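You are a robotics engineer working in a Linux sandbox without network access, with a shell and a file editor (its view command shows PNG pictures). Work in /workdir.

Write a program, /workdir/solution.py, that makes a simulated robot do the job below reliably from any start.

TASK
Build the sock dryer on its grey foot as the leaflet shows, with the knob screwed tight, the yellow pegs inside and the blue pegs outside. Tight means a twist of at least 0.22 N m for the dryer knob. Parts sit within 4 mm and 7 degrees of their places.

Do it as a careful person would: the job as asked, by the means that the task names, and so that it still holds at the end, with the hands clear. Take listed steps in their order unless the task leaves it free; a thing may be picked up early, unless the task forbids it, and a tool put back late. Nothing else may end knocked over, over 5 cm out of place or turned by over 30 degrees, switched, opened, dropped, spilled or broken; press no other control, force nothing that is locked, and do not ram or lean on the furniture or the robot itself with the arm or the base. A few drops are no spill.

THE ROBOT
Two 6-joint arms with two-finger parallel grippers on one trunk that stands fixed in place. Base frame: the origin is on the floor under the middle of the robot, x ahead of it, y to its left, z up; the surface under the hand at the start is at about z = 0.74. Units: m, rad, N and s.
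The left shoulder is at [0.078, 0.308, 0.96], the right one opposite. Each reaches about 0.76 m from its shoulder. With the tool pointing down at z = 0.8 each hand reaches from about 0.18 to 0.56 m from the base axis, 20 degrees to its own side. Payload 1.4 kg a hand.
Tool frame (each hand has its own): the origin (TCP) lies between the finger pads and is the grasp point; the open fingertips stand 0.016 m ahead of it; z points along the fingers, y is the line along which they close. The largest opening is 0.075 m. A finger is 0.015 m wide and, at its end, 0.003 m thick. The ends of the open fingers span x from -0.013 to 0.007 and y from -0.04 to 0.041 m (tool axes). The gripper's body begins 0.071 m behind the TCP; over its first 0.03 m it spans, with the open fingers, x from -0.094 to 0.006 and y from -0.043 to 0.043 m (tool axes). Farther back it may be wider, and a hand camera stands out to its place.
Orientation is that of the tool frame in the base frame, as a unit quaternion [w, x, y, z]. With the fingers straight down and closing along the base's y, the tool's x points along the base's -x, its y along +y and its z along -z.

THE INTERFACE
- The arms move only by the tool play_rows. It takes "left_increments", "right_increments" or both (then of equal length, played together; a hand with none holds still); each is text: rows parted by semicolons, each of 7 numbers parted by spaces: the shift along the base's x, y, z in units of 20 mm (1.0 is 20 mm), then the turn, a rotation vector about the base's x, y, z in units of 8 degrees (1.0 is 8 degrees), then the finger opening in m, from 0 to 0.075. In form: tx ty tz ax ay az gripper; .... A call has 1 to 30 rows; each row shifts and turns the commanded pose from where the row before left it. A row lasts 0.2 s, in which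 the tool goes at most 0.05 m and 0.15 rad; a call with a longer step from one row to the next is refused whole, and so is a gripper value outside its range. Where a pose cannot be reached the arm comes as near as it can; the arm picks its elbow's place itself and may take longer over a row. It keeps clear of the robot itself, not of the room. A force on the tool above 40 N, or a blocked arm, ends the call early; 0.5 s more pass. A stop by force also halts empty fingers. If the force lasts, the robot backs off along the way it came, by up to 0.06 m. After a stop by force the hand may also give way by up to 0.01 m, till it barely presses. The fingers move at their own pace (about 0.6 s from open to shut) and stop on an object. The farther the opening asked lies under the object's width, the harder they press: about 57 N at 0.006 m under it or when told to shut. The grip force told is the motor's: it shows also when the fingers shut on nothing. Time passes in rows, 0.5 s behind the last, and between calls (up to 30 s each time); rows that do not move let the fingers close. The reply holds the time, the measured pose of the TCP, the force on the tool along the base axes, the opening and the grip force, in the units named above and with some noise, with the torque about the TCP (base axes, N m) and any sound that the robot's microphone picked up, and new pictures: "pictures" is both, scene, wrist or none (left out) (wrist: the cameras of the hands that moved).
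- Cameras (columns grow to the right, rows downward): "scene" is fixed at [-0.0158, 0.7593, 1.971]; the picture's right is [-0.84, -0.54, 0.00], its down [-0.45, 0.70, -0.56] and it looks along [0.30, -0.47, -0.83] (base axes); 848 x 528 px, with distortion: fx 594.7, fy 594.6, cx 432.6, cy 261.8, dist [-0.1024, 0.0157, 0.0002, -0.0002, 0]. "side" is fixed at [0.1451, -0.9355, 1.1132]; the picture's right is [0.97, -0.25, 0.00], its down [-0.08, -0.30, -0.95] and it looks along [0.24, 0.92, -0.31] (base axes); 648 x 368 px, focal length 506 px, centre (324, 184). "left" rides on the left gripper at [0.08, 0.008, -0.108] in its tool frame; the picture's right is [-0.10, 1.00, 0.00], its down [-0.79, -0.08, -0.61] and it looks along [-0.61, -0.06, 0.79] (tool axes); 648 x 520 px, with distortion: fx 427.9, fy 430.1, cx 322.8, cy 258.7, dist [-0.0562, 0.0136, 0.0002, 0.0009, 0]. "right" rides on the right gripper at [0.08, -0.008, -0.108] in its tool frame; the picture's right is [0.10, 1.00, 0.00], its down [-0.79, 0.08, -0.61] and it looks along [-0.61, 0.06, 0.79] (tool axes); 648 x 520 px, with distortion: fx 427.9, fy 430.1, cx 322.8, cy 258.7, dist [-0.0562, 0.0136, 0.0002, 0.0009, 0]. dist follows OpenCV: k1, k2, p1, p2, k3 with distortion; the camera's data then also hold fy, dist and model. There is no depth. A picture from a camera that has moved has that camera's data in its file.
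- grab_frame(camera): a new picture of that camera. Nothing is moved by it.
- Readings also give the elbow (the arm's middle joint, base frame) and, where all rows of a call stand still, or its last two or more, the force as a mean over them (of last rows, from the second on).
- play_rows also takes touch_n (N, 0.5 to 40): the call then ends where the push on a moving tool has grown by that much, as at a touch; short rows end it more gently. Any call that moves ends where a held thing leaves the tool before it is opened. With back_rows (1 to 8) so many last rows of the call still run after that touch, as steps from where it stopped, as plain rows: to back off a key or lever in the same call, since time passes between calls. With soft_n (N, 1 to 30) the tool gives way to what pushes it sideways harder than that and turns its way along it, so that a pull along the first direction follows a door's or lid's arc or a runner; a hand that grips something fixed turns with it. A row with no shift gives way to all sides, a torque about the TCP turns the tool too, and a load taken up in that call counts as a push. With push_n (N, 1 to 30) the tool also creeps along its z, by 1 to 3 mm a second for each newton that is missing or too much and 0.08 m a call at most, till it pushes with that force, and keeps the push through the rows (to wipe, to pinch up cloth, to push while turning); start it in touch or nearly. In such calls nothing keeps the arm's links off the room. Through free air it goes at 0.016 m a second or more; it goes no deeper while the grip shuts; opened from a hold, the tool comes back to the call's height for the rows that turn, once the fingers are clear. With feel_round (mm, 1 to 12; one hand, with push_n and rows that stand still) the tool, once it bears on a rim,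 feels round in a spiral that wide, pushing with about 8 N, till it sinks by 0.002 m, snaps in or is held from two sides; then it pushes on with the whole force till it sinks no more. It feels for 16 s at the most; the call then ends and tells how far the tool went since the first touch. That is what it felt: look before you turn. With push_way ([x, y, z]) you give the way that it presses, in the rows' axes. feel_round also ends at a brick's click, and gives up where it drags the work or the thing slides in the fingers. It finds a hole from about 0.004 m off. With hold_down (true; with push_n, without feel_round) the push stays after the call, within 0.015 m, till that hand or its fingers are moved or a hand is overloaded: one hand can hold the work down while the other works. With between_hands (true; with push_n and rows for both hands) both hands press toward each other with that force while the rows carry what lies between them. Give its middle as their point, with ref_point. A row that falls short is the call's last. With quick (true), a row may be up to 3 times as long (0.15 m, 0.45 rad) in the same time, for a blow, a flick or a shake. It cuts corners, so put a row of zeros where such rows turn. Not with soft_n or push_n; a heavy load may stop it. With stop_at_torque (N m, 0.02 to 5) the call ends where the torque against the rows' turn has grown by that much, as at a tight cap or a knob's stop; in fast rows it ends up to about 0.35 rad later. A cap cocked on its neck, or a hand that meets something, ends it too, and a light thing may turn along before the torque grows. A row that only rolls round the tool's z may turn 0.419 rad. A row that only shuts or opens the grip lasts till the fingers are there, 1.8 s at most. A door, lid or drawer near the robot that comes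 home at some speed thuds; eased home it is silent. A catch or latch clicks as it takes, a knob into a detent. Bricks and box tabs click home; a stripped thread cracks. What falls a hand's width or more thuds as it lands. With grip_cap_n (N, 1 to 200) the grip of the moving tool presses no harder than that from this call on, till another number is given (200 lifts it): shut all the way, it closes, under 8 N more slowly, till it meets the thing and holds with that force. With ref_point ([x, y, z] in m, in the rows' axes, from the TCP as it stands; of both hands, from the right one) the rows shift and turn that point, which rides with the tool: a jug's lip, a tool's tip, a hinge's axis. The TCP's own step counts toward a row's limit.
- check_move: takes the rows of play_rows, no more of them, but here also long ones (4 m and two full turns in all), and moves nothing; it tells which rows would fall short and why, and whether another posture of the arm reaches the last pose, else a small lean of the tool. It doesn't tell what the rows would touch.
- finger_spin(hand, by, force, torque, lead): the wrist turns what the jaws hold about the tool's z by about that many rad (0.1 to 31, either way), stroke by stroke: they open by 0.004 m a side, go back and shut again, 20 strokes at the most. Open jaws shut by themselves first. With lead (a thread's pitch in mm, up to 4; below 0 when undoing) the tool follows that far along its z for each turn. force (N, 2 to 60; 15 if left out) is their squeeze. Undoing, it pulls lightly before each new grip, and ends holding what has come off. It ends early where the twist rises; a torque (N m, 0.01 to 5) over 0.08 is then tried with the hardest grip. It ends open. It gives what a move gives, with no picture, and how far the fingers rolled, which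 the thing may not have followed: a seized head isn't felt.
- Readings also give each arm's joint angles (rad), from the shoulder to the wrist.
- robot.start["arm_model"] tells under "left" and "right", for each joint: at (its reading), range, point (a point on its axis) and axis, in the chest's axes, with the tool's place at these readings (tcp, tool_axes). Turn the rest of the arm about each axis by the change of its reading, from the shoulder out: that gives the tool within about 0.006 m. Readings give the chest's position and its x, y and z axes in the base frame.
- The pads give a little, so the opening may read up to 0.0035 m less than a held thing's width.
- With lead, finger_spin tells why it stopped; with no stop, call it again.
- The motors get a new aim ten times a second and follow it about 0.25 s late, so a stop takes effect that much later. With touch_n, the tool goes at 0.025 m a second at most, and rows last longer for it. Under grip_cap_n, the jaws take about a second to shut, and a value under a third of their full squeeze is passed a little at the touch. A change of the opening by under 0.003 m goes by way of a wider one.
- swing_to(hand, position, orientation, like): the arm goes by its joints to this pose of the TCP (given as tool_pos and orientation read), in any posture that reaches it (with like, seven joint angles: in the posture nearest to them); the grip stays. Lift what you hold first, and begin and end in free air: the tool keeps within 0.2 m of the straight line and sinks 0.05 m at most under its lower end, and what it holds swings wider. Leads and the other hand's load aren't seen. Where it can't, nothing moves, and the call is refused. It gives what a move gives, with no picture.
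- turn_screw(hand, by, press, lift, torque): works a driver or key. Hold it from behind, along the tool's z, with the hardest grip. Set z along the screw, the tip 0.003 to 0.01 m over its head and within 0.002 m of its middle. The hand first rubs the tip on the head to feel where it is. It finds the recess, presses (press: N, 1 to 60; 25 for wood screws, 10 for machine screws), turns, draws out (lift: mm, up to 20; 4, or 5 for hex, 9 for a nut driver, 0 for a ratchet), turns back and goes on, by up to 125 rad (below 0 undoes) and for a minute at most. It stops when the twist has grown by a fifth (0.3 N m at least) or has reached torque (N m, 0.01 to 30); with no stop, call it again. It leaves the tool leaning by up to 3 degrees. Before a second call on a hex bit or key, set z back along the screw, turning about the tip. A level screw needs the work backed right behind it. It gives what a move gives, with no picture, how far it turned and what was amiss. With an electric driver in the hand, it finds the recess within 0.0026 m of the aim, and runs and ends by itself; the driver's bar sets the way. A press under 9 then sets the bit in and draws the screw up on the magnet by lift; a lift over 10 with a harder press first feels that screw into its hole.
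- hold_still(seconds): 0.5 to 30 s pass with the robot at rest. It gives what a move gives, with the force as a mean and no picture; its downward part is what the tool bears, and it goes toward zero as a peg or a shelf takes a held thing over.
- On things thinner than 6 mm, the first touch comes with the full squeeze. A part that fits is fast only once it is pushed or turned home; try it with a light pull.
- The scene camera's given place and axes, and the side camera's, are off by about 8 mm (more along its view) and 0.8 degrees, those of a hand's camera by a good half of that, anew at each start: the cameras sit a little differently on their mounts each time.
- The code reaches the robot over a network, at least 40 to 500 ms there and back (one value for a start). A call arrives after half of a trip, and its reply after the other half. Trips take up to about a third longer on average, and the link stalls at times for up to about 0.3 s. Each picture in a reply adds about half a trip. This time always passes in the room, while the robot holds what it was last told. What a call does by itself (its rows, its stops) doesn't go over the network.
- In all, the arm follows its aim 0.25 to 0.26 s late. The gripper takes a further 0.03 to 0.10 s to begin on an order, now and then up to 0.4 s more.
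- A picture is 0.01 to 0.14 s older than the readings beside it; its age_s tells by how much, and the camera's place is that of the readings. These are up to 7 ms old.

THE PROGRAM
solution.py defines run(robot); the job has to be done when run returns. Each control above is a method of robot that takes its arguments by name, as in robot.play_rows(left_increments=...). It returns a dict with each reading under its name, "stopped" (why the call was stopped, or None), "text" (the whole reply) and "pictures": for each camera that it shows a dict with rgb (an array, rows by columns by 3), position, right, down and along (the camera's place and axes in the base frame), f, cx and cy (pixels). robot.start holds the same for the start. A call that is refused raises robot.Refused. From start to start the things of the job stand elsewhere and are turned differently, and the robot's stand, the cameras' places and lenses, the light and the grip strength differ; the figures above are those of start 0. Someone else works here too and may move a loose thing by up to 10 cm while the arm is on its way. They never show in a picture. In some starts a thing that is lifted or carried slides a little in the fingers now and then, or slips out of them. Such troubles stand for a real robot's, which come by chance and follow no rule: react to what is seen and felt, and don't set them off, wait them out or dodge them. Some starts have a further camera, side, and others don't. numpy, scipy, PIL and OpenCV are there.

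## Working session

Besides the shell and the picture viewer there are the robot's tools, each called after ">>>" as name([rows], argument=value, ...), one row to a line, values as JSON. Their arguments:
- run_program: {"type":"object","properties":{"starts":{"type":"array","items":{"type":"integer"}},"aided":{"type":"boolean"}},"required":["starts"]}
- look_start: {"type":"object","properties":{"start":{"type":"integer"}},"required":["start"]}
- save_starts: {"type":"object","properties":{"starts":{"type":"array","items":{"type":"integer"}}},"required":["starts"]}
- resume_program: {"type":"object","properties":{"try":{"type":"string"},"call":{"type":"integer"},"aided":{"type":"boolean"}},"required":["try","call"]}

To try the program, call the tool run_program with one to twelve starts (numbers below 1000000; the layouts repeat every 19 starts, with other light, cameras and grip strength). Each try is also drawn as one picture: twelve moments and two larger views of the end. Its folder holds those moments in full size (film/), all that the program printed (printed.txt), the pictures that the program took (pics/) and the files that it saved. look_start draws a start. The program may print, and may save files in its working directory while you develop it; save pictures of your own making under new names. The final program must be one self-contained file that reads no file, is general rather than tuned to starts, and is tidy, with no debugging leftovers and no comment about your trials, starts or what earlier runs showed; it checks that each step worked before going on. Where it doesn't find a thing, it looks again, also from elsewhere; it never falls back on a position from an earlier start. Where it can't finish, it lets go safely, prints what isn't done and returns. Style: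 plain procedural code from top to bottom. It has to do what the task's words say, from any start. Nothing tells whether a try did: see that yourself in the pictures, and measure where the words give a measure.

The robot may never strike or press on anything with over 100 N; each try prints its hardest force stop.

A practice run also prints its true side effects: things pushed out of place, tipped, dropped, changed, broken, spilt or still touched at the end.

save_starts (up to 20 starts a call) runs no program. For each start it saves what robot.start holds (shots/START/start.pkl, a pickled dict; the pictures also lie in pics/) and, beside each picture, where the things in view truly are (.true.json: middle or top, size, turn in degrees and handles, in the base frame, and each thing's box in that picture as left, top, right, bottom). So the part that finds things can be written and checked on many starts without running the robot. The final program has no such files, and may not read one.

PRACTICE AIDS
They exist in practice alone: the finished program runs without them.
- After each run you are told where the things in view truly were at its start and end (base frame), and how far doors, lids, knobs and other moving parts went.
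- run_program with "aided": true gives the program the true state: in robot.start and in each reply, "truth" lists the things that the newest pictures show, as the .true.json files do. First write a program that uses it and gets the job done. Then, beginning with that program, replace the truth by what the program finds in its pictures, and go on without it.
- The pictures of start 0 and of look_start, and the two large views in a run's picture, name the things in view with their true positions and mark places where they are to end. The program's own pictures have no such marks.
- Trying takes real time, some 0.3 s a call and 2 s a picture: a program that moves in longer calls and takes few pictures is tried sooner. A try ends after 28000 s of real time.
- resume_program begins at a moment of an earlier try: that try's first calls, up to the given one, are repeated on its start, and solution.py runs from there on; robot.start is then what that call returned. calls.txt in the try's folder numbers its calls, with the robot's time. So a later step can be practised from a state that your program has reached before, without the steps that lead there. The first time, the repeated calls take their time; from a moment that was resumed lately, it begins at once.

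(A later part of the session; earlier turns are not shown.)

```bash
cd /workdir && cat src/60_plan.py; cat t39.py
```

```text
# ---------------------------------------------------------------- choosing grips

STANDOFF = 0.045
FINGER_GAP = 0.006
HOVER = 0.016
STROKE = 110 * DEG
AWKWARD = 5.0   # the cost of a grip across the corners; it only serves to move a thing to a better spot


def grips_about(centre, closing, width, depths, cost=0.0, placing=True, step=10):
    """Grips from all round one closing line, as rows: tool pose in the part's frame, width, cost, fit for placing."""
    y = np.array(closing, float)
    down = unit(y * y[2] - UP) if abs(y[2]) < 0.99 else np.array([0, 1.0, 0])
    rows = []
    for angle in np.arange(0, 360, step) * DEG:
        z = np.cos(angle) * down + np.sin(angle) * np.cross(down, y)
        rows += [(frame(np.cross(y, z), y, z, (centre - depth * z) * MM), width * MM, cost + 0.04 * depth, placing) for depth in depths]
    return rows


def list_grips(kind):
    X, Y = np.eye(3)[:2]
    all_round = turns(24)[:, :3, 0]
    if kind == 'foot':
        return [g for y in all_round for g in grips_about(UP * 35, y, 34, [7])]
    if kind == 'dish':
        return [g for y in all_round for g in grips_about(UP * 16, y, 46.3, [7])]
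    if kind == 'knob':
        return [g for y in all_round for g in grips_about(UP * 9, y, 40, [11.5, 13])]
    if kind == 'hub':
        return ([g for y in all_round for g in grips_about(UP * 12, y, 56, [7, 12])] +
                [g for x in all_round[3::6] for s in (1, -1) for g in grips_about(UP * 11 + 20 * x, s * UP, 22, [9], 1, False, 15)])
    if kind == 'post':
        return [g for y in (X, Y, -X, -Y) for z, cost in ((166, 0), (150, 0.3), (105, 0.5), (50, 0.8))
                for g in grips_about(UP * z, y, 16, [4, 11], cost, step=6)]
    if kind == 'arm':
        return ([g for x in (14, 24, 34, 47, 64, 85) for s in (1, -1)
                 for g in grips_about(X * x + UP * 5, s * Y, 18, [6, 10, 13], 0.012 * abs(x - 26))] +
                [g for x, cost in ((14, 0.1), (25, 0), (64, 0), (96, 0.4)) for s in (1, -1)
                 for g in grips_about(X * x + UP * 5, s * UP, 10, [9.5, 13], cost, False)] +
                [g for x in (14, 26, 64, 97) for s in (1, -1) for roll in (-77, -66, -35, -20, 20, 35, 66, 77)
                 for g in grips_about(X * x + UP * 5, s * turn(0, roll * DEG)[:3, 1], 19.5 if abs(roll) < 45 else 14,
                                      [8, 11] if abs(roll) < 45 else [12, 16], AWKWARD, False, 15)])
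    return ([g for z in (7, 8.5, 10) for s in (1, -1) for g in grips_about(UP * z, s * X, 22, [10, 13], 0.15 * (z - 7), step=5)] +
            [g for z in (7, 8.5) for s in (1, -1) for g in grips_about(UP * z, s * Y, 14, [10, 13], 0.15 * (z - 7))] +
            [g for y, width in ((X, 15.5), (-X, 15.5), (Y, 9), (-Y, 9)) for z in (-8, -30)
             for g in grips_about(UP * z, y, width - (z < -20) * abs(y[0]) * 2.5, [8, 13], 0.6, False, 15)])


# For each kind: how deep it goes into its place, the point that goes in first, and the tool's best lean for that.
FITS = dict(foot=(0, (0, 0, 0), 0), dish=(0.0335, (0, 0, 0), 5), post=(0.036, (0, 0, 0), 12), hub=(0.041, (0, 0, 0), 15),
            arm=(0.02, (0, 0, -0.02), 15), knob=(0.009, (0, 0, 0), 20),
            yellow=(0.052, (0, 0, -0.052), 25), blue=(0.052, (0, 0, -0.052), 25))


def grips(kind):
    """The grips that leave the fingers clear of the part itself."""
    model = MODELS[kind]
    if 'grips' not in model:
        poses, widths, costs, placing = (np.array(column) for column in zip(*list_grips(kind)))
        clear = np.min([gap_to(gripper_balls(poses @ shift(-UP * back), widths + 2 * FINGER_GAP), model, EYE)
                        for back in (0, 0.02, STANDOFF)], 0) > 0.0018
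        lean = np.arctan2(-poses[:, 2, 0], -poses[:, 2, 2]) / DEG
        placing &= (lean > -25) & (lean < 66)
        extra = np.where(placing, 0.5 * ((lean - FITS[kind][2]) / 25) ** 2, np.inf)
        model['grips'] = dict(pose=poses[clear], width=widths[clear], cost=costs[clear], placing=extra[clear],
                              firm=np.where(costs < AWKWARD, costs, np.inf)[clear])
    return model['grips']


def reach_cost(hand, poses):
    """poses: for each choice, the key poses of the tool. Gives the cost of reaching them, and the joint angles."""
    q = joints_for(hand, poses, 2)
    room = slack(q).min(-1)
    return np.where(room > 0.05, 4 * np.maximum(0.3 - room, 0), np.inf), q


def stance_costs(hand, poses, openings, costs, ignore, count=300, least=0.0018, room=ROOM):
    """Adds the costs of reach and of tight room to the cheapest choices; all others become infinite."""
    total = np.full(len(poses), np.inf)
    some = np.nonzero(np.isfinite(costs))[0]
    reach, q = reach_cost(hand, poses[some])
    order = np.argsort(costs[some] + reach)[:np.isfinite(reach).sum()]
    for first in range(0, len(order), count):
        k = order[first:first + count]
        gap = clearance(arm_balls(hand, q[k], poses[some[k]], openings[some[k], None]), ignore, room).min(1)
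        total[some[k]] = np.where(gap > least, costs[some[k]] + reach[k] + 60 * np.maximum(0.006 - gap, 0), np.inf)
        if np.isfinite(total).sum() > count / 3:
            break
    return total


def lift_for(name):
    """How far a thing has to go straight up before it is free."""
    on = PARTS[name]['on']
    return 0.004 if name == 'foot' else 0.04 if on is None else 0.055 if name in ('post', 'hub') else 0.066


def taking_costs(hand, name, T, costs, count=300, room=ROOM):
    """The cost of each grip for taking a thing up from the pose T, or setting it down there."""
    table = grips(PARTS[name]['kind'])
    at = T @ table['pose']
    keys = np.stack([at, at @ shift(-UP * 0.02), at @ shift(-UP * STANDOFF), shift(UP * lift_for(name)) @ at], 1)
    costs = np.where(at[:, 2, 2] < -0.2, costs + 0.5 * (1 + at[:, 2, 2]), np.inf)
    return stance_costs(hand, keys, table['width'] + 2 * FINGER_GAP, costs, [name], count, room=room)


def placing_costs(hand, name, poses, widths, costs, goals, count=300, least=0.0018):
    """The cost of each grip (rows) for fitting the thing at each goal (columns)."""
    at = (np.array(goals)[None] @ poses[:, None]).reshape(-1, 4, 4)
    over = shift(UP * (FITS[PARTS[name]['kind']][0] + HOVER)) @ at
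    keys = [at, at @ shift(-UP * 0.035), over]
    if PARTS[name]['kind'] == 'knob':
        keys += [goals[0] @ turn(2, -angle) @ inv(goals[0]) @ at for angle in (STROKE / 2, STROKE)]
    keys = np.stack(keys, 1)
    total = stance_costs(hand, keys, np.repeat(widths + 0.008, len(goals)), np.repeat(costs, len(goals)), [name], count, least)
    return total.reshape(len(poses), len(goals))


def plan_direct(name, goals, T=None):
    """The best way to take a thing and fit it with one grip: cost, hand, the grip's number, the goal's number."""
    table, T = grips(PARTS[name]['kind']), PARTS[name]['T'] if T is None else T
    best = (np.inf, None, None, None)
    for hand in SIDE:
        costs = taking_costs(hand, name, T, table['cost'] + table['placing'] + PARTS[name]['failed'], 600)
        some = np.argsort(costs)[:min(np.isfinite(costs).sum(), 4000 // len(goals))]
        if len(some):
            total = placing_costs(hand, name, table['pose'][some], table['width'][some], costs[some], goals)
            k, goal = np.unravel_index(total.argmin(), total.shape)
            best = min(best, (total.min(), hand, some[k], goal), key=lambda b: b[0])
    return best


def spread_choice(costs, poses, count):
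    """Cheap grips that differ from each other."""
    chosen, apart = [], np.full(len(poses), 1.5)
    for _ in range(min(count, np.isfinite(costs).sum())):
        chosen.append(np.where(apart > 0, costs - 1.2 * apart, np.inf).argmin())
        apart = np.minimum(apart, (np.abs(poses - poses[chosen[-1]])[:, :3] @ [0.5, 0.5, 0.5, 20]).max(1))
    return np.array(chosen, int)


def plan_meeting(name, giver, held, held_width, takes, take_costs, tries=3):
    """Where the other hand can take a thing over: cost, the taker's grip number, the thing's pose."""
    table, taker, random = grips(PARTS[name]['kind']), OTHER[giver], STATE['random']
    backs = shift(-UP * np.array([[0], [0.02], [STANDOFF]]))
    giving = gripper_balls(held @ backs, held_width + 2 * FINGER_GAP)
    taking = gripper_balls(table['pose'][takes, None] @ backs, table['width'][takes, None] + 2 * FINGER_GAP)
    gaps = np.minimum(gap_between(taking, (giving[0][0], giving[1])).min(1), gap_between((taking[0][:, :1], taking[1]), giving).min(1))
    costs = np.where(gaps > 0.012, take_costs + 25 * np.maximum(0.03 - gaps, 0), np.inf)
    count = 600 * tries
    best = (np.inf, None, None)
    for k in np.argsort(costs)[:min(np.isfinite(costs).sum(), tries)]:
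        R = turn(2, random.uniform(-np.pi, np.pi, count)) @ turn(1, np.pi - random.uniform(0, 1.5, count))
        T = R @ turn(2, random.uniform(-np.pi, np.pi, count)) @ inv(held)
        T = T[(T @ table['pose'][takes[k]])[:, 2, 2] < 0.1]
        T = shift(random.uniform([0.26, -0.22, 0.83], [0.5, 0.25, 1.05], (len(T), 3))) @ T
        keys = {giver: (T @ held)[:, None] @ backs[::2], taker: (T @ table['pose'][takes[k]])[:, None] @ backs[::2]}
        reach = {hand: reach_cost(hand, keys[hand]) for hand in SIDE}
        total = costs[k] + reach[giver][0] + reach[taker][0] + 2 * (T[:, 2, 3] - 0.83)
        some = np.argsort(total)[:min(np.isfinite(total).sum(), 60)]
        if len(some):
            balls = {hand: arm_balls(hand, reach[hand][1][some], keys[hand][some], 0.04) for hand in SIDE}
            wrists = [(centres[:, 0, ABOVE_GRIPPER], radii[ABOVE_GRIPPER]) for centres, radii in balls.values()]
            gap = np.min([clearance(b, [name]).min(1) for b in balls.values()] +
                         [clearance(load_balls(name, T[some]), [name]), gap_between(*wrists) + 0.01], 0)
            total = np.where(gap > 0.025, total[some], np.inf)
            best = min(best, (total.min(), takes[k], T[some[total.argmin()]]), key=lambda b: b[0])
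    return best


def takers(hand, name, goals):
    """Grips with which a hand could fit the thing, and their costs."""
    table = grips(PARTS[name]['kind'])
    some = np.nonzero(np.isfinite(table['placing']))[0]
    costs = placing_costs(hand, name, table['pose'][some], table['width'][some], (table['cost'] + table['placing'])[some],
                          goals[::1 + len(goals) // 9], 1800).min(1)
    chosen = spread_choice(costs, table['pose'][some], 40)
    return some[chosen], costs[chosen]


def plan_hand_over(name, goals):
    """The best way to take a thing with one hand and fit it with the other: cost, the first hand, its grip's number."""
    table = grips(PARTS[name]['kind'])
    best = (np.inf, None, None)
    for giver in SIDE:
        costs = taking_costs(giver, name, PARTS[name]['T'], table['firm'] + PARTS[name]['failed'], 1500)
        gives = spread_choice(costs, table['pose'], 14)
        takes, take_costs = takers(OTHER[giver], name, goals) if len(gives) else ([], [])
        for k in gives if len(takes) else []:
            if costs[k] + take_costs.min() < best[0]:
                meeting = plan_meeting(name, giver, table['pose'][k], table['width'][k], takes, take_costs)
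                best = min(best, (costs[k] + meeting[0], giver, k), key=lambda b: b[0])
    return best


# ---------------------------------------------------------------- where the parts belong

SOCKET_FLOOR = 0.016


def places_for(kind):
    """The free places for a part of this kind, as (thing it goes on, its pose in that thing's frame)."""
    if kind == 'dish':
        return [('foot', shift(UP * 0.0185) @ T) for T in turns(24)]
    if kind == 'post':
        return [('foot', shift(UP * SOCKET_FLOOR) @ T) for T in turns(4)]
    if kind == 'hub':
        return [('post', shift(UP * 0.177) @ T) for T in turns(4)]
    if kind == 'knob':
        return [('hub', shift(UP * 0.032) @ T) for T in turns(24)]
    if kind == 'arm':
        places = [('hub', T @ shift([0.0181, 0, 0.022])) for T in turns(4)]
    else:
        places = [(arm, shift([SLOTS[kind == 'blue'], 0, 0.01]) @ T) for arm in fitted('arm') for T in turns(2)]
    filled = [PARTS[name]['T'][:3, 3] for name in fitted(kind)]
    return [(on, seat) for on, seat in places if all(norm((PARTS[on]['T'] @ seat)[:3, 3] - p) > 0.015 for p in filled)]


def goals_for(kind):
    return [PARTS[on]['T'] @ seat for on, seat in places_for(kind)]
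from dry import *
import io,contextlib,copy
_r=core.route;C=[]
def route(hand,goal,margin):
    r=_r(hand,goal,margin)
    if r is None and margin<.006:
        C.append(({h:{a:copy.deepcopy(b) for a,b in v.items() if a!='lens'} for h,v in HANDS.items()},{n:dict(p,model=None) for n,p in PARTS.items()},hand,goal))
        if len(C)%3==0: raise SystemExit
    return r
core.route=route
for s in map(int,sys.argv[1:]):
    b=start(s);n=len(C)
    try:
        with contextlib.redirect_stdout(io.StringIO()): core.build()
    except SystemExit: pass
    for H,A,hand,goal in C[n:]:
        for h in SIDE: HANDS[h].update(H[h])
        PARTS.clear();PARTS.update({k:dict(p,model=MODELS[p['kind']]) for k,p in A.items()})
        ends=np.array([HANDS[hand]['q'],goal]);print(s,hand,HANDS[hand]['holds'],HANDS[OTHER[hand]]['holds'],ends,travel_gap(hand,ends)*1000,tool_at(hand,ends)[:,:3,3]*1000,slack(ends),sep=' ')
        for q in ends: print('   ',sorted((round(float(gap_to(present_balls(hand,q),p['model'],p['T']))*1000),k) for k,p in PARTS.items() if p['state']!='held')[:4])
pickle.dump(C,open('v/routes%s.pkl'%sys.argv[1],'wb'))
```

```bash
cd /workdir && cat src/70_handle.py
```

```text
# ---------------------------------------------------------------- taking things

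IN_GRIP = [0.003, 0.0007, 0.003, 0.015, 0.1, 0.025]
SLID_IN_GRIP = [0.02, 0.0007, 0.02, 0.015, 0.7, 0.025]


def observe(pic, name, doubt=FINE, reach=0.008, guess=None):
    model, within = appearance(name)
    return track(pic, model, PARTS[name]['T'] if guess is None else guess, doubt, reach, within)


def look(hand):
    """A new picture; the things at rest in it refine the calibration."""
    pic = take_picture(hand)
    for name, part in PARTS.items():
        if part['mark'] and name != 'leaflet' and range_to(pic, middle_of(part)) < 0.45:
            model, within = appearance(name)
            if best_views([pic], model, part['T'], within):
                found = observe(pic, name)
                if found['score'] > 0.62 and found['count'] > 40 and found['strain'] < 3:
                    add_sighting(pic, part['mark'], found)
    calibrate(1)
    return place_camera(pic)


def locate_in_fixture(pic, name):
    """Where a peg stands in the stand, or the post in its block."""
    part = PARTS[name]
    found = observe(pic, part['on'])
    if found['match'] > 0.45:
        set_pose(part['on'], found['T'])
    own = track(pic, HEADS.get(part['kind'], part['model']), part['T'], [0.001] * 3 + [0.015] * 3, 0.002, [name, part['on']])
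    if found['match'] < 0.45 and own['match'] < 0.6:
        note(part['on'], find_again(*appearance(part['on'])), [])
        raise Trouble('the %s is not where it was' % part['on'])
    return own['T'] if own['match'] > 0.5 else part['T']


def locate(pic, name):
    """Where a loose thing lies, from a close picture. If it isn't there any more, it is searched for."""
    part = PARTS[name]
    if part['on'] in FIXTURES:
        return locate_in_fixture(pic, name)
    guesses = [part['T'] @ turn(2, yaw * DEG) for yaw in ((0, 22, 45, 68) if name in ('foot', 'hub') else (0,))]
    doubt = FINE if part['mark'] else [0.006] * 3 + [0.1] * 3
    found = max((observe(pic, name, doubt, guess=T) for T in guesses), key=lambda f: f['evidence'])
    if found['score'] < 0.85 and not part['on']:
        rests = AS_LAID_OUT.get(part['kind'], []) + FALLEN.get(part['kind'], [])
        middle = middle_of(part)
        place = shift([*middle[:2], level_at(middle)]) @ turn(2, long_heading(name))
        _, T, fits = identify([pic], part['model'], place, rests, leave_out=[name])
        if T is not None and fits[0][1]['score'] > found['score'] + 0.06 and fits[0][1]['evidence'] > found['evidence']:
            found = fits[0][1]
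            note(name, T, [])
    if found['score'] < 0.45 and found['match'] < 0.7:
        lose(name)
        search([pic], STATE['lost_at'])
        raise Trouble('the %s is not where it was' % name)
    middle, seen = middle_of(part), inv(pic['T']) @ found['T']
    moved = error_about(middle, found['T'], part['T'])
    if not part['on'] and (norm(moved[:3]) > 0.004 or norm(moved[3:]) > 4 * DEG):
        turned = heading(found['T'] @ inv(part['T']))
        note(name, shift(middle + moved[:3] * [1, 1, 0]) @ turn(2, turned) @ shift(-middle) @ part['T'], [(pic, found)])
        calibrate()
    return place_camera(pic)['T'] @ seen


def find_again(model, names):
    """Finds a thing that stands upright, first where it was and then round about; gives its pose."""
    before = shift(PARTS[names[0]]['T'][:3, 3]) @ turn(2, heading(PARTS[names[0]]['T']))
    rests = turn(2, np.arange(-42, 45, 6) * DEG)
    for far in (0.3, 0.4, 0.46):
        pic = picture_of(carry(before, model['edges'][::6, :3]), far - 0.08, far, names)
        for away in [NONE, *(0.06 * turns(8)[:, :3, 0] if far > 0.35 else [])]:
            support, T, _ = identify([pic], model, shift(away) @ before, rests, away.any(), names)
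            if support > 0.5:
                print('  again', names[0], '%d' % (support * 100), (error_about(before[:3, 3], T, before) * [1e3, 1e3, 1e3, 57, 57, 57]).round(1))  # DEBUG
                return T
    raise Trouble('cannot see the ' + names[0])


def lose(name):
    STATE['lost_at'] = middle_of(PARTS[name])
    forget(name)


def level_at(point):
    """The height of the table there, or of the dish's floor."""
    dish = PARTS['dish']['T'] if 'dish' in PARTS else shift(UP)
    inside = 0.02 < norm((point - dish[:3, 3])[:2]) < 0.11 and point[2] > dish[2, 3]
    return dish[2, 3] + 0.0032 if inside else TABLE


def long_heading(name):
    axis = PARTS[name]['T'][:3, 0 if PARTS[name]['kind'] in ('arm', 'hub', 'foot', 'knob', 'dish') else 2]
    return np.arctan2(axis[1], axis[0])


def close_on(hand, name, at, grip, width, awkward=False):
    """Goes from the standoff to the pose 'at', shuts the fingers and checks that they have the thing."""
    H = HANDS[hand]
    stopped = slide_to(hand, at @ shift(-UP * 0.016))
    settle(hand, at @ shift(-UP * 0.016), 1.5 * MM, tries=2)
    stopped = stopped or slide_to(hand, at, 0.008, free=False)
    if not stopped and norm((tool(hand) - at)[:3, 3]) < 0.006:
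        settle(hand, at, 1.1 * MM, tries=3)
        off = twist(inv(at) @ tool(hand))
        fingers(hand, 0)
        if -0.004 < H['width'] - width < 0.0025 or awkward and 0.007 < H['width'] < 0.022:
            H.update(holds=name, held_width=H['width'], grasp=inv(grip @ delta(off * [1, 0, 1, 0, 1, 0])))
            part = PARTS[name]
            if part['state'] == 'loose':
                part['homes'] = [(part['on'], part['T'], None)]
            part.update(state='held', on=None, mark=None)
            take_reading(hand, H['motors'])
            return
    relax(hand, width + 2 * FINGER_GAP)
    slide_to(hand, tool(hand) @ shift(-UP * STANDOFF))
    raise Trouble('could not grip the ' + name)


def set_opening(hand, opening):
    if abs(HANDS[hand]['opening'] - opening) > 0.001:
        fingers(hand, opening)


def take(hand, name, number):
    """Grips a thing at rest with the grip of that number."""
    part, table = PARTS[name], grips(PARTS[name]['kind'])
    grip, width = table['pose'][number], table['width'][number]
    planned = part['T']
    if HANDS[hand]['opening'] > width + 2 * FINGER_GAP:
        set_opening(hand, width + 2 * FINGER_GAP)
    travel(hand, planned @ grip @ shift(-UP * STANDOFF))
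    set_opening(hand, width + 2 * FINGER_GAP)
    T = locate(look(hand), name)
    moved = error_about(middle_of(part), T, planned)
    if norm(moved[:2]) > 0.008 or abs(moved[2]) > 0.012 or norm(moved[3:]) > 9 * DEG:
        print('  moved', (moved * [1e3, 1e3, 1e3, 57, 57, 57]).round())  # DEBUG
        raise Trouble('the %s lies otherwise than thought' % name)
    set_pose(name, T)
    try:
        close_on(hand, name, T @ grip, grip, width, table['cost'][number] >= AWKWARD)
    except Trouble:
        part['failed'] = part['failed'] + 0.5 * (np.abs(table['pose'] - grip).max((1, 2)) < 0.2)
        raise


def take_up(hand, name, number):
    part = PARTS[name]
    lift = lift_for(name)
    take(hand, name, number)
    if 'place' in part:
        draw_out(hand, *part.pop('place'))
    else:
        slide_to(hand, shift(UP * lift) @ tool(hand), 0.008, free=False)
    if grips(part['kind'])['cost'][number] < AWKWARD:
        see_held(take_picture(hand))


def see_held(pic):
    """Measures how the thing sits in the fingers; it may have slid or swung in them."""
    H = HANDS[pic['hand']]
    name, pad = H['holds'], pic['tool'] @ shift(UP * 0.008)
    model, guess = PARTS[name]['model'], pic['tool'] @ H['grasp']
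    covers = covers_for(pic, carry(guess, model['middle']), model['size'], [name], 0)
    found = NO_FIT
    for swings, reach, doubt in (([0], 8, IN_GRIP), (np.arange(-45, 46, 5), 50, SLID_IN_GRIP)):
        starts = scan(pic, model, [pad @ turn(1, swing * DEG) @ inv(pad) @ guess for swing in swings], reach, covers)
        fits = [fit(pic, model, guess, pad, doubt, covers, start, (8, 6, 4, 3, 2, 2)) for _, start in starts[:4]]
        best = max(fits, key=lambda f: f['evidence'], default=NO_FIT)
        if best['evidence'] > found['evidence'] + 4 + 0.05 * found['count']:
            found = best
        if found['match'] > 0.85:
            break
    if found['match'] < 0.4:
        raise Trouble('cannot see the %s in the fingers' % name)
    change = twist(inv(pad) @ found['T'] @ inv(guess) @ pad) * [1e3, 1e3, 1e3, 57, 57, 57]  # DEBUG
    if norm(change) > 4: print('  SLID', name, change[[0, 2, 4]].round(), '%d' % (found['match'] * 100))  # DEBUG
    H['grasp'] = inv(pic['tool']) @ found['T']
    PARTS[name]['T'] = found['T']
    return found


def let_go(hand, state, on=None, back=0.035):
    """Opens the fingers a little and draws them back."""
    H = HANDS[hand]
    relax(hand)
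    PARTS[H['holds']].update(state=state, on=on)
    H.update(holds=None, place=None)
    fingers(hand, H['held_width'] + 0.0095)
    slide_to(hand, tool(hand) @ shift(-UP * back), 0.01)


def hand_over(giver, goals):
    """Passes the held thing to the other hand, which grips it so that it can fit it."""
    H, taker = HANDS[giver], OTHER[giver]
    name = H['holds']
    table = grips(PARTS[name]['kind'])
    takes, costs = takers(taker, name, goals)
    _, number, T = plan_meeting(name, giver, inv(H['grasp']), H['held_width'], takes, costs, 8) if len(takes) else (0, None, None)
    if number is None:
        raise Trouble('no way to hand the %s over' % name)
    grip, width = table['pose'][number], table['width'][number]
    travel(giver, T @ inv(H['grasp']))
    if HANDS[taker]['opening'] > width + 2 * FINGER_GAP:
        set_opening(taker, width + 2 * FINGER_GAP)
    see_held(take_picture(giver))
    travel(taker, PARTS[name]['T'] @ grip @ shift(-UP * STANDOFF))
    set_opening(taker, width + 2 * FINGER_GAP)
    found = observe(take_picture(taker), name, [0.004] * 3 + [0.025] * 3, 0.012)
    if found['match'] < 0.5:
        raise Trouble('the %s hand cannot see the %s' % (taker, name))
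    close_on(taker, name, found['T'] @ grip, grip, width)
    H['holds'] = None
    fingers(giver, H['held_width'] + 2 * FINGER_GAP)
    slide_to(giver, tool(giver) @ shift(-UP * STANDOFF))
    see_held(take_picture(taker))
    return taker


# ---------------------------------------------------------------- fitting things

FIRST_DOUBT = np.diag(np.array([0.005, 0.005, 0.003, 0.015, 0.015, 0.06]) ** 2)
DRIFT = np.diag(np.repeat([0.0005, 0.003], 3) ** 2)


def spread_at(found, spread, point):
    """The uncertainty of a fit, as shift and turn about the point in base axes."""
    R, arm = found['axes'][:3, :3], point - found['axes'][:3, 3]
    move = np.block([[R, np.cross(R.T, arm).T], [0 * R, R]])
    return move @ spread @ move.T


def tip_of(name):
    return carry(PARTS[name]['T'], FITS[PARTS[name]['kind']][1])


def align(hand, on, pic):
    """Corrects the pose of the thing 'on' relative to the held one; tells whether the picture shows both."""
    name = HANDS[hand]['holds']
    held = see_held(pic) if pic['hand'] == hand else observe(pic, name, [0.004] * 3 + [0.015] * 3, 0.01)
    if held['match'] < 0.5:
        return False
    change, tip = held['T'] @ inv(PARTS[name]['T']), tip_of(name)
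    aim = observe(pic, on, [0.005, 0.005, 0.002, 0.02, 0.02, 0.06], 0.009, change @ PARTS[on]['T'])
    print('    align', pic['hand'][0], '%d %d n%d' % (held['match'] * 100, aim['match'] * 100, aim['count']), end=' ')  # DEBUG
    if aim['match'] < 0.55 or aim['count'] < 18:
        return False
    sight = unit(tip - pic['T'][:3, 3])
    noise = np.diag(np.repeat([0.15 * MM, 0.006], 3) ** 2)
    noise[:3, :3] += np.outer(sight, sight) * (1.5 * MM) ** 2
    noise += spread_at(held, held['spread'], tip) + spread_at(aim, np.linalg.inv(aim['information']), tip)
    doubt = STATE['doubt'] + DRIFT
    gain = doubt @ np.linalg.inv(doubt + noise)
    step = gain @ error_about(tip, inv(change) @ aim['unbiased'], PARTS[on]['T'])
    print((step * [1e3, 1e3, 1e3, 57, 57, 57]).round(1))  # DEBUG
    set_pose(on, shift(tip) @ delta(step) @ shift(-tip) @ PARTS[on]['T'])
    STATE.update(doubt=doubt - gain @ doubt, last_sight=unit(sight * [1, 1, 0]))
    return True


def watch(hand, on, mouth):
    """A picture of the place where the held thing goes in, by the other hand and from a new side."""
    name = HANDS[hand]['holds']
    points = np.vstack([carry(PARTS[n]['T'], PARTS[n]['model']['edges'][:, :3]) for n in (name, on)])
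    points = points[np.argsort(norm(points - mouth))[:160:2]]
    return picture_of(points, 0.16, 0.28, [name, on],
                      liking=lambda sight: -np.abs(sight @ STATE['last_sight']) - 1.5 * np.abs(sight[:, 2] + 0.6))


def press(hand, goals, forces, step=0.003):
    """Aims the soft arm through poses that may lie inside what it meets, while its load's tip pushes with these forces."""
    tip, path = tip_of(HANDS[hand]['holds']), []
    leads = [lead_for(hand, force, tip) for force in forces]
    for a, b, before, lead in zip([tool(hand), *goals], goals, [0 * leads[0], *leads], leads):
        leg = straight(hand, b, a, step)
        if slack(leg).min() < -0.02:
            raise Trouble('out of reach')
        path += list((leg + np.linspace(before, lead, len(leg)))[1:])
    return follow({hand: [*path, path[-1]]}, free=False)


def choose_place(hand):
    """The free place that the hand can best reach with its present grip, or None."""
    H = HANDS[hand]
    kind, grip = PARTS[H['holds']]['kind'], inv(H['grasp'])
    table = grips(kind)
    if not np.isfinite(table['placing'][np.abs(table['pose'] - grip)[:, :3].dot([1, 1, 1, 20]).sum(1).argmin()]):
        return None
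    costs = placing_costs(hand, H['holds'], grip[None], np.array([H['held_width']]), np.zeros(1), goals_for(kind), least=-0.001)[0]
    return places_for(kind)[costs.argmin()] if np.isfinite(costs.min()) else None


def over_place(hand, on, seat, height, aside=(0, 0), tilt=(0, 0, 0)):
    """The tool's pose when the held thing is this far from its place, and turned about its tip (base axes)."""
    H = HANDS[hand]
    home = PARTS[on]['T'] @ seat
    tip = carry(home, FITS[PARTS[H['holds']]['kind']][1])
    return shift(tip + home[:3, 2] * height) @ delta([*aside[:2], 0, *tilt]) @ shift(-tip) @ home @ inv(H['grasp'])


def off_place(name, on, seat):
    """How far a thing's tip is from its place, in the place's axes."""
    return carry(inv(PARTS[on]['T'] @ seat), tip_of(name)) - FITS[PARTS[name]['kind']][1]


def line_up(hand, on, seat, thorough):
    """Looks at the held thing and its place; the other hand looks too if the holder can't see both, or if asked."""
    depth, tip, _ = FITS[PARTS[HANDS[hand]['holds']]['kind']]
    seen = align(hand, on, take_picture(hand))
    for _ in range(2):
        if thorough or not seen:
            thorough = False
            seen = align(hand, on, watch(hand, on, carry(PARTS[on]['T'] @ seat, UP * depth + tip))) or seen
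    return seen


EDGE_FIRST = dict(dish=-8 * DEG, post=7 * DEG, yellow=10 * DEG, blue=10 * DEG)
FIRST_DEPTH = dict(dish=0.008, post=0.0085, hub=0.009, arm=0.009, knob=0.009, yellow=0.011, blue=0.011)
FALL_HOME = ('dish', 'post', 'hub')


def work(hand, on, seat, steps, pace=0.003):
    """Each step gives the tip's height over its place, its shift aside, its tilt and its push."""
    press(hand, [over_place(hand, on, seat, *step[:3]) for step in steps], [step[3] for step in steps], pace)
    print('   ', (off_place(HANDS[hand]['holds'], on, seat) / MM).round(1), np.round(STATE['reply'][hand + '_ft_force']), end='')  # DEBUG
    return off_place(HANDS[hand]['holds'], on, seat)[2]


def poise(hand, goal):
    """Brings the held thing's tip to rest at the goal."""
    H = HANDS[hand]
    tip = carry(H['grasp'], FITS[PARTS[H['holds']]['kind']][1])
    slide_to(hand, goal, 0.006)
    settle(hand, goal, 0.55 * MM + 0.003 * norm(tip), tip, 4)


def goes_in(hand, on, seat):
    """Aims the held thing a little way into its place; the soft arm gives way if it doesn't go in."""
    name = HANDS[hand]['holds']
    height = FITS[PARTS[name]['kind']][0] - FIRST_DEPTH[PARTS[name]['kind']]
    if off_place(name, on, seat)[2] > height + 0.0035:
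        work(hand, on, seat, [(height, NONE, NONE, NONE)])
    off = off_place(name, on, seat)
    return off[2] < height + 0.0035 and norm(off[:2]) < 0.012


def peck(hand, on, seat):
    """Lowers the held thing straight onto its place; tells whether it goes in."""
    poise(hand, over_place(hand, on, seat, FITS[PARTS[HANDS[hand]['holds']]['kind']][0] + 0.003))
    print('\n  peck', HANDS[hand]['holds'], hand[0], (off_place(HANDS[hand]['holds'], on, seat) / MM).round(1), end='')  # DEBUG
    return goes_in(hand, on, seat)


def draw_in(hand, on, seat, mouth, way):
    """A blunt thing goes in edge first: it is tilted, drawn over the mouth till it catches, and set upright."""
    tilt = EDGE_FIRST[PARTS[HANDS[hand]['holds']]['kind']] * np.cross(UP, way)
    poise(hand, over_place(hand, on, seat, mouth + 0.003, -0.0045 * way, tilt))
    print('\n  draw', HANDS[hand]['holds'], hand[0], (off_place(HANDS[hand]['holds'], on, seat) / MM).round(1), end='')  # DEBUG
    work(hand, on, seat, [(mouth - 0.001, -0.0045 * way, tilt, -0.6 * UP), (mouth - 0.001, -0.004 * way, tilt, way - 0.6 * UP),
                          (mouth - 0.002, 0.005 * way, tilt, 2 * way - 0.6 * UP)], 0.0015)
    return work(hand, on, seat, [(mouth - 0.002, 0.003 * way, tilt, way - 2 * UP), (mouth - 0.004, 0.002 * way, 0.5 * tilt, 0.5 * way - 2.5 * UP),
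                                 (mouth - 0.006, NONE, NONE, -2.5 * UP)])


def sway(hand, on, seat, height, down, sideways, tilt, twisting):
    """Bears down on the held thing while pushing and tilting it all round and turning it to and fro."""
    angles = np.linspace(0, 4 * np.pi, 25)
    ways = np.sqrt(np.sin(angles / 4).clip(0))[:, None] * turn(2, angles)[:, :3, 0]
    print('\n  sway', down, end='')  # DEBUG
    return work(hand, on, seat, [(height, NONE, tilt * np.cross(UP, way) + UP * twisting * norm(way) * np.sin(1.5 * angle), sideways * way - down * UP)
                                 for angle, way in zip(angles, ways)], 0.007)


def enter_place(hand, on, seat, attempt):
    """One attempt to get the held thing's tip into its place."""
    if peck(hand, on, seat):
        return True
    name = HANDS[hand]['holds']
    kind = PARTS[name]['kind']
    mouth = max(off_place(name, on, seat)[2], FITS[kind][0] - 0.0025)
    if kind in EDGE_FIRST and (kind != 'post' or attempt % 2):
        way = (PARTS[on]['T'] @ seat @ turn(2, np.pi / 2 + attempt * (np.pi if kind in HEADS else 2.4)))[:3, 0]
        draw_in(hand, on, seat, mouth, way)
        if goes_in(hand, on, seat):
            return True
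    sway(hand, on, seat, off_place(name, on, seat)[2] - 0.001, 2, 1.1 if kind == 'post' else 1.6, 0, 3 * DEG)
    return goes_in(hand, on, seat)


def push_home(hand, on, seat):
    """Pushes a thing that has entered its place straight down and rocks it on where it sticks; tells whether it is home."""
    name = HANDS[hand]['holds']
    depth = FITS[PARTS[name]['kind']][0]
    set_pose(on, shift((PARTS[on]['T'] @ seat)[:3, :3] @ (off_place(name, on, seat) * [0.7, 0.7, 0])) @ PARTS[on]['T'])
    print('\n  push', end='')  # DEBUG
    height = work(hand, on, seat, [(0, NONE, NONE, -1.5 * UP)], 0.004)
    for force in (3, 3, 4, 4, 6, 8):
        before = height
        if height > 0.0012:
            height = sway(hand, on, seat, max(height - 0.006, -0.001), force, 0.4, 2 * DEG, 1.5 * DEG)
        if height < 0.004 or before - height < 0.001:
            relax(hand)
            align(hand, on, take_picture(hand))
            *aside, height = off_place(name, on, seat)
            print('  home', (off_place(name, on, seat) / MM).round(1))  # DEBUG
            if height < (0.0045 if name in FALL_HOME else 0.0028):
                return True
            if height > depth - 0.012 and (norm(aside) > 0.004 or force > 3):
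                return False
    return name in FALL_HOME and height < 0.012


def put_in(hand, on, seat):
    """Brings the held thing over its place, lines it up by sight and lowers it till it is home."""
    H = HANDS[hand]
    name = H['holds']
    depth, tip, _ = FITS[PARTS[name]['kind']]
    mouth = carry(seat, UP * depth + tip)
    set_pose(on, shift(carry(PARTS[on]['T'], mouth)) @ turn(2, heading(PARTS[on]['T'])) @ shift(-mouth))
    PARTS[name]['homes'][1:] = [(on, PARTS[on]['T'] @ seat, seat)]
    STATE.update(doubt=FIRST_DOUBT, last_sight=NONE)
    travel(hand, over_place(hand, on, seat, depth + HOVER))
    if name == 'dish':
        see_held(take_picture(hand))
    elif not line_up(hand, on, seat, False):
        find_dryer()
        raise Trouble('the place of the %s is not where it was' % name)
    H['place'], free_sag = (on, seat), H['sag']
    for attempt in range(5):
        if slack(joints_for(hand, over_place(hand, on, seat, depth + 0.005))) < 0.04:
            raise Trouble('the %s has shifted in the fingers' % name)
        if name != 'dish':
            slide_to(hand, over_place(hand, on, seat, depth + 0.005), 0.006)
            line_up(hand, on, seat, attempt % 3 == 2)
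        if catch_thread(hand, on, seat) if name == 'knob' else enter_place(hand, on, seat, attempt) and push_home(hand, on, seat):
            return
        H['sag'] = free_sag
        draw_out(hand, on, seat)
    H['place'] = None
    find_dryer()
    raise Trouble('the %s does not go in' % name)


def draw_out(hand, on, seat):
    """Lifts the held thing clear of its place; it is rocked meanwhile, so that it doesn't take the dryer along."""
    name = HANDS[hand]['holds']
    depth = FITS[PARTS[name]['kind']][0]
    for _ in range(4):
        height = off_place(name, on, seat)[2]
        if height < depth + 0.004:
            heights = np.linspace(height, depth + 0.009, int((depth + 0.009 - height) / 0.002) + 2)[1:]
            print('\n  out', end='')  # DEBUG
            work(hand, on, seat, [(h, NONE, 1.5 * DEG * (h < depth) * turn(2, k)[:3, 0], NONE) for k, h in enumerate(heights)], 0.007)


def seen_height(pic, name):
    """How far over its place the picture puts a fitted thing; infinite if it doesn't show both."""
    part = PARTS[name]
    on, seat = part['place']
    under = observe(pic, on, [0.004] * 3 + [0.02, 0.02, 0.05])
    if under['match'] < 0.55 or under['count'] < 18:
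        print('    check', name, 'unseen')  # DEBUG
        return np.inf
    place = under['T'] @ seat
    found = observe(pic, name, [0.0007, 0.0007, 0.006, 0.02, 0.02, 0.04], 0.006, place)
    print('    check', name, '%d %d' % (under['match'] * 100, found['match'] * 100), (error_about(place[:3, 3], found['T'], place)[:3] * 1e3).round(1))  # DEBUG
    return (inv(place) @ found['T'])[2, 3] if found['match'] + found['score'] > 1 else np.inf


def lowest_seen(pic, name, enough):
    """The least height over its place that pictures give for a fitted thing; it looks from new sides till that is low enough."""
    names = [name, PARTS[name]['on']]
    points = np.vstack([carry(PARTS[n]['T'], PARTS[n]['model']['edges'][::5, :3]) for n in names])
    far = 0.4 if name in FALL_HOME else 0.3
    height = seen_height(pic, name)
    for _ in range(3):
        if height > enough:
            last = unit((middle_of(PARTS[name]) - pic['T'][:3, 3]) * [1, 1, 0])
            pic = picture_of(points, far - 0.1, far, names, liking=lambda sight: -np.abs(sight[:, 2] + 0.6) - 0.6 * np.abs(sight @ last))
            height = min(height, seen_height(pic, name))
    return height


def find_dryer():
    """Finds the dryer anew by its uppermost parts."""
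    root = 'hub' if fitted('hub') else 'post' if fitted('post') else 'foot'
    names = [name for name, part in PARTS.items() if part['state'] == 'fitted' and part['on'] == root]
    T = find_again(joined(PARTS[root]['model'], [(PARTS[name]['model'], PARTS[name]['place'][1]) for name in names]), [root, *names])
    before = shift(PARTS[root]['T'][:3, 3]) @ turn(2, heading(PARTS[root]['T']))
    if norm((T - before)[:2, 3]) > 0.008 or root == 'foot':
        note('foot', T @ inv(before) @ PARTS['foot']['T'], [])
    set_pose(root, T)
    for name in names:
        set_pose(name, T @ PARTS[name]['place'][1])


# ---------------------------------------------------------------- the knob

TIGHT = 0.45   # as the motors read it: the 0.22 N m that is asked for, the joints' own friction and a reserve


def round_the_stud(hand, axis, grip, angles, height):
    """Joint angles with which the leaning hand goes clockwise round the stud."""
    return joints_for(hand, axis @ shift(UP * height) @ turn(2, -np.asarray(angles)) @ grip)


def catch_thread(hand, on, seat):
    """Sets the knob on the stud and gives it its first stroke; tells whether it then sits there."""
    H = HANDS[hand]
    park(OTHER[hand])
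    peck(hand, on, seat)
    follow({hand: round_the_stud(hand, PARTS[on]['T'] @ seat, inv(H['grasp']), np.linspace(0, STROKE, 24)[[*range(1, 24), 23]], 0)}, free=False)
    relax(hand)
    STATE['doubt'] = FIRST_DOUBT
    seen = line_up(hand, on, seat, False)
    off = off_place('knob', on, seat)
    print('  thread', (off / MM).round(1))  # DEBUG
    return seen and norm(off[:2]) < 0.002 and off[2] < 0.011


def twist_on_knob(hand, axis):
    """The twist against turning clockwise that the motors read."""
    reply = STATE['reply']
    return (reply[hand + '_torque'] + np.cross(tool(hand)[:3, 3] - axis[:3, 3], reply[hand + '_ft_force'])) @ axis[:3, 2]


def lean_on_knob(hand, axis, grip):
    """Leads the soft wrist farther and farther round till the twist is reached; gives the twist."""
    for lead in np.arange(0.06, 0.21, 0.015):
        turned = -heading(inv(axis) @ tool(hand) @ inv(grip))
        follow({hand: round_the_stud(hand, axis, grip, [turned + lead] * 3, -0.002)}, free=False)
        print('  lead %.2f %.1f %.2f' % (lead, turned / DEG, twist_on_knob(hand, axis)), STATE['reply'][hand + '_torque'], STATE['reply'][hand + '_ft_force'])  # DEBUG
        if twist_on_knob(hand, axis) > TIGHT:
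            break
    return twist_on_knob(hand, axis)


def tighten():
    """Turns the knob down stroke by stroke till it holds the twist."""
    table, knob = grips('knob'), PARTS['knob']
    some = np.nonzero(np.isfinite(table['placing']))[0]
    costs = {hand: placing_costs(hand, 'knob', table['pose'][some], table['width'][some] + 0.006, (table['cost'] + table['placing'])[some],
                                 [knob['T']])[:, 0] for hand in SIDE}
    hand = min(SIDE, key=lambda h: costs[h].min() + 0.5 * parked(h))
    if not np.isfinite(costs[hand].min()):
        raise Trouble('cannot reach the knob')
    grip, opening = table['pose'][some[costs[hand].argmin()]], table['width'][0] + 0.014
    park(OTHER[hand])
    set_opening(hand, opening)
    travel(hand, knob['T'] @ grip @ shift(-UP * STANDOFF))
    found = observe(take_picture(hand), 'hub', [0.004] * 3 + [0.015, 0.015, 0.06])
    if found['match'] < 0.5:
        find_dryer()
        raise Trouble('cannot see the hub')
    set_pose('hub', shift(found['T'][:3, 3]) @ turn(2, heading(found['T'])))
    axis, twists = knob['T'], [0]
    slide_to(hand, axis @ shift(UP * 0.003) @ grip, free=False)
    for _ in range(30):
        fingers(hand, 0)
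        if HANDS[hand]['width'] < 0.033:
            lose('knob')
            raise Trouble('the knob has left the stud')
        path = round_the_stud(hand, axis, grip, np.linspace(0, STROKE, 22)[[*range(1, 22), 21]], -0.003)
        if follow({hand: path}, free=False, stop_at_torque=0.3):
            twists.append(lean_on_knob(hand, axis, grip))
        turned = -heading(inv(axis) @ tool(hand) @ inv(grip))
        print('  stroke %d %.2f' % (turned / DEG, twist_on_knob(hand, axis)), ((inv(axis) @ tool(hand) @ inv(grip))[:3, 3] / MM).round(1), HANDS[hand]['width'])  # DEBUG
        relax(hand, opening)
        if twists[-1] > TIGHT or sum(twist > 0.75 * TIGHT for twist in twists) >= 3:
            break
        follow({hand: paced(hand, round_the_stud(hand, axis, grip, np.linspace(turned, 0, 12), 0.002))})
    slide_to(hand, tool(hand) @ shift(-UP * STANDOFF))
    height = lowest_seen(take_picture(hand), 'knob', 0.0035)
    find_dryer()
    if max(twists) < 0.75 * TIGHT or height > 0.0035:
        raise Trouble('the knob is not tight yet')
    knob['twist'] = max(twists)
```

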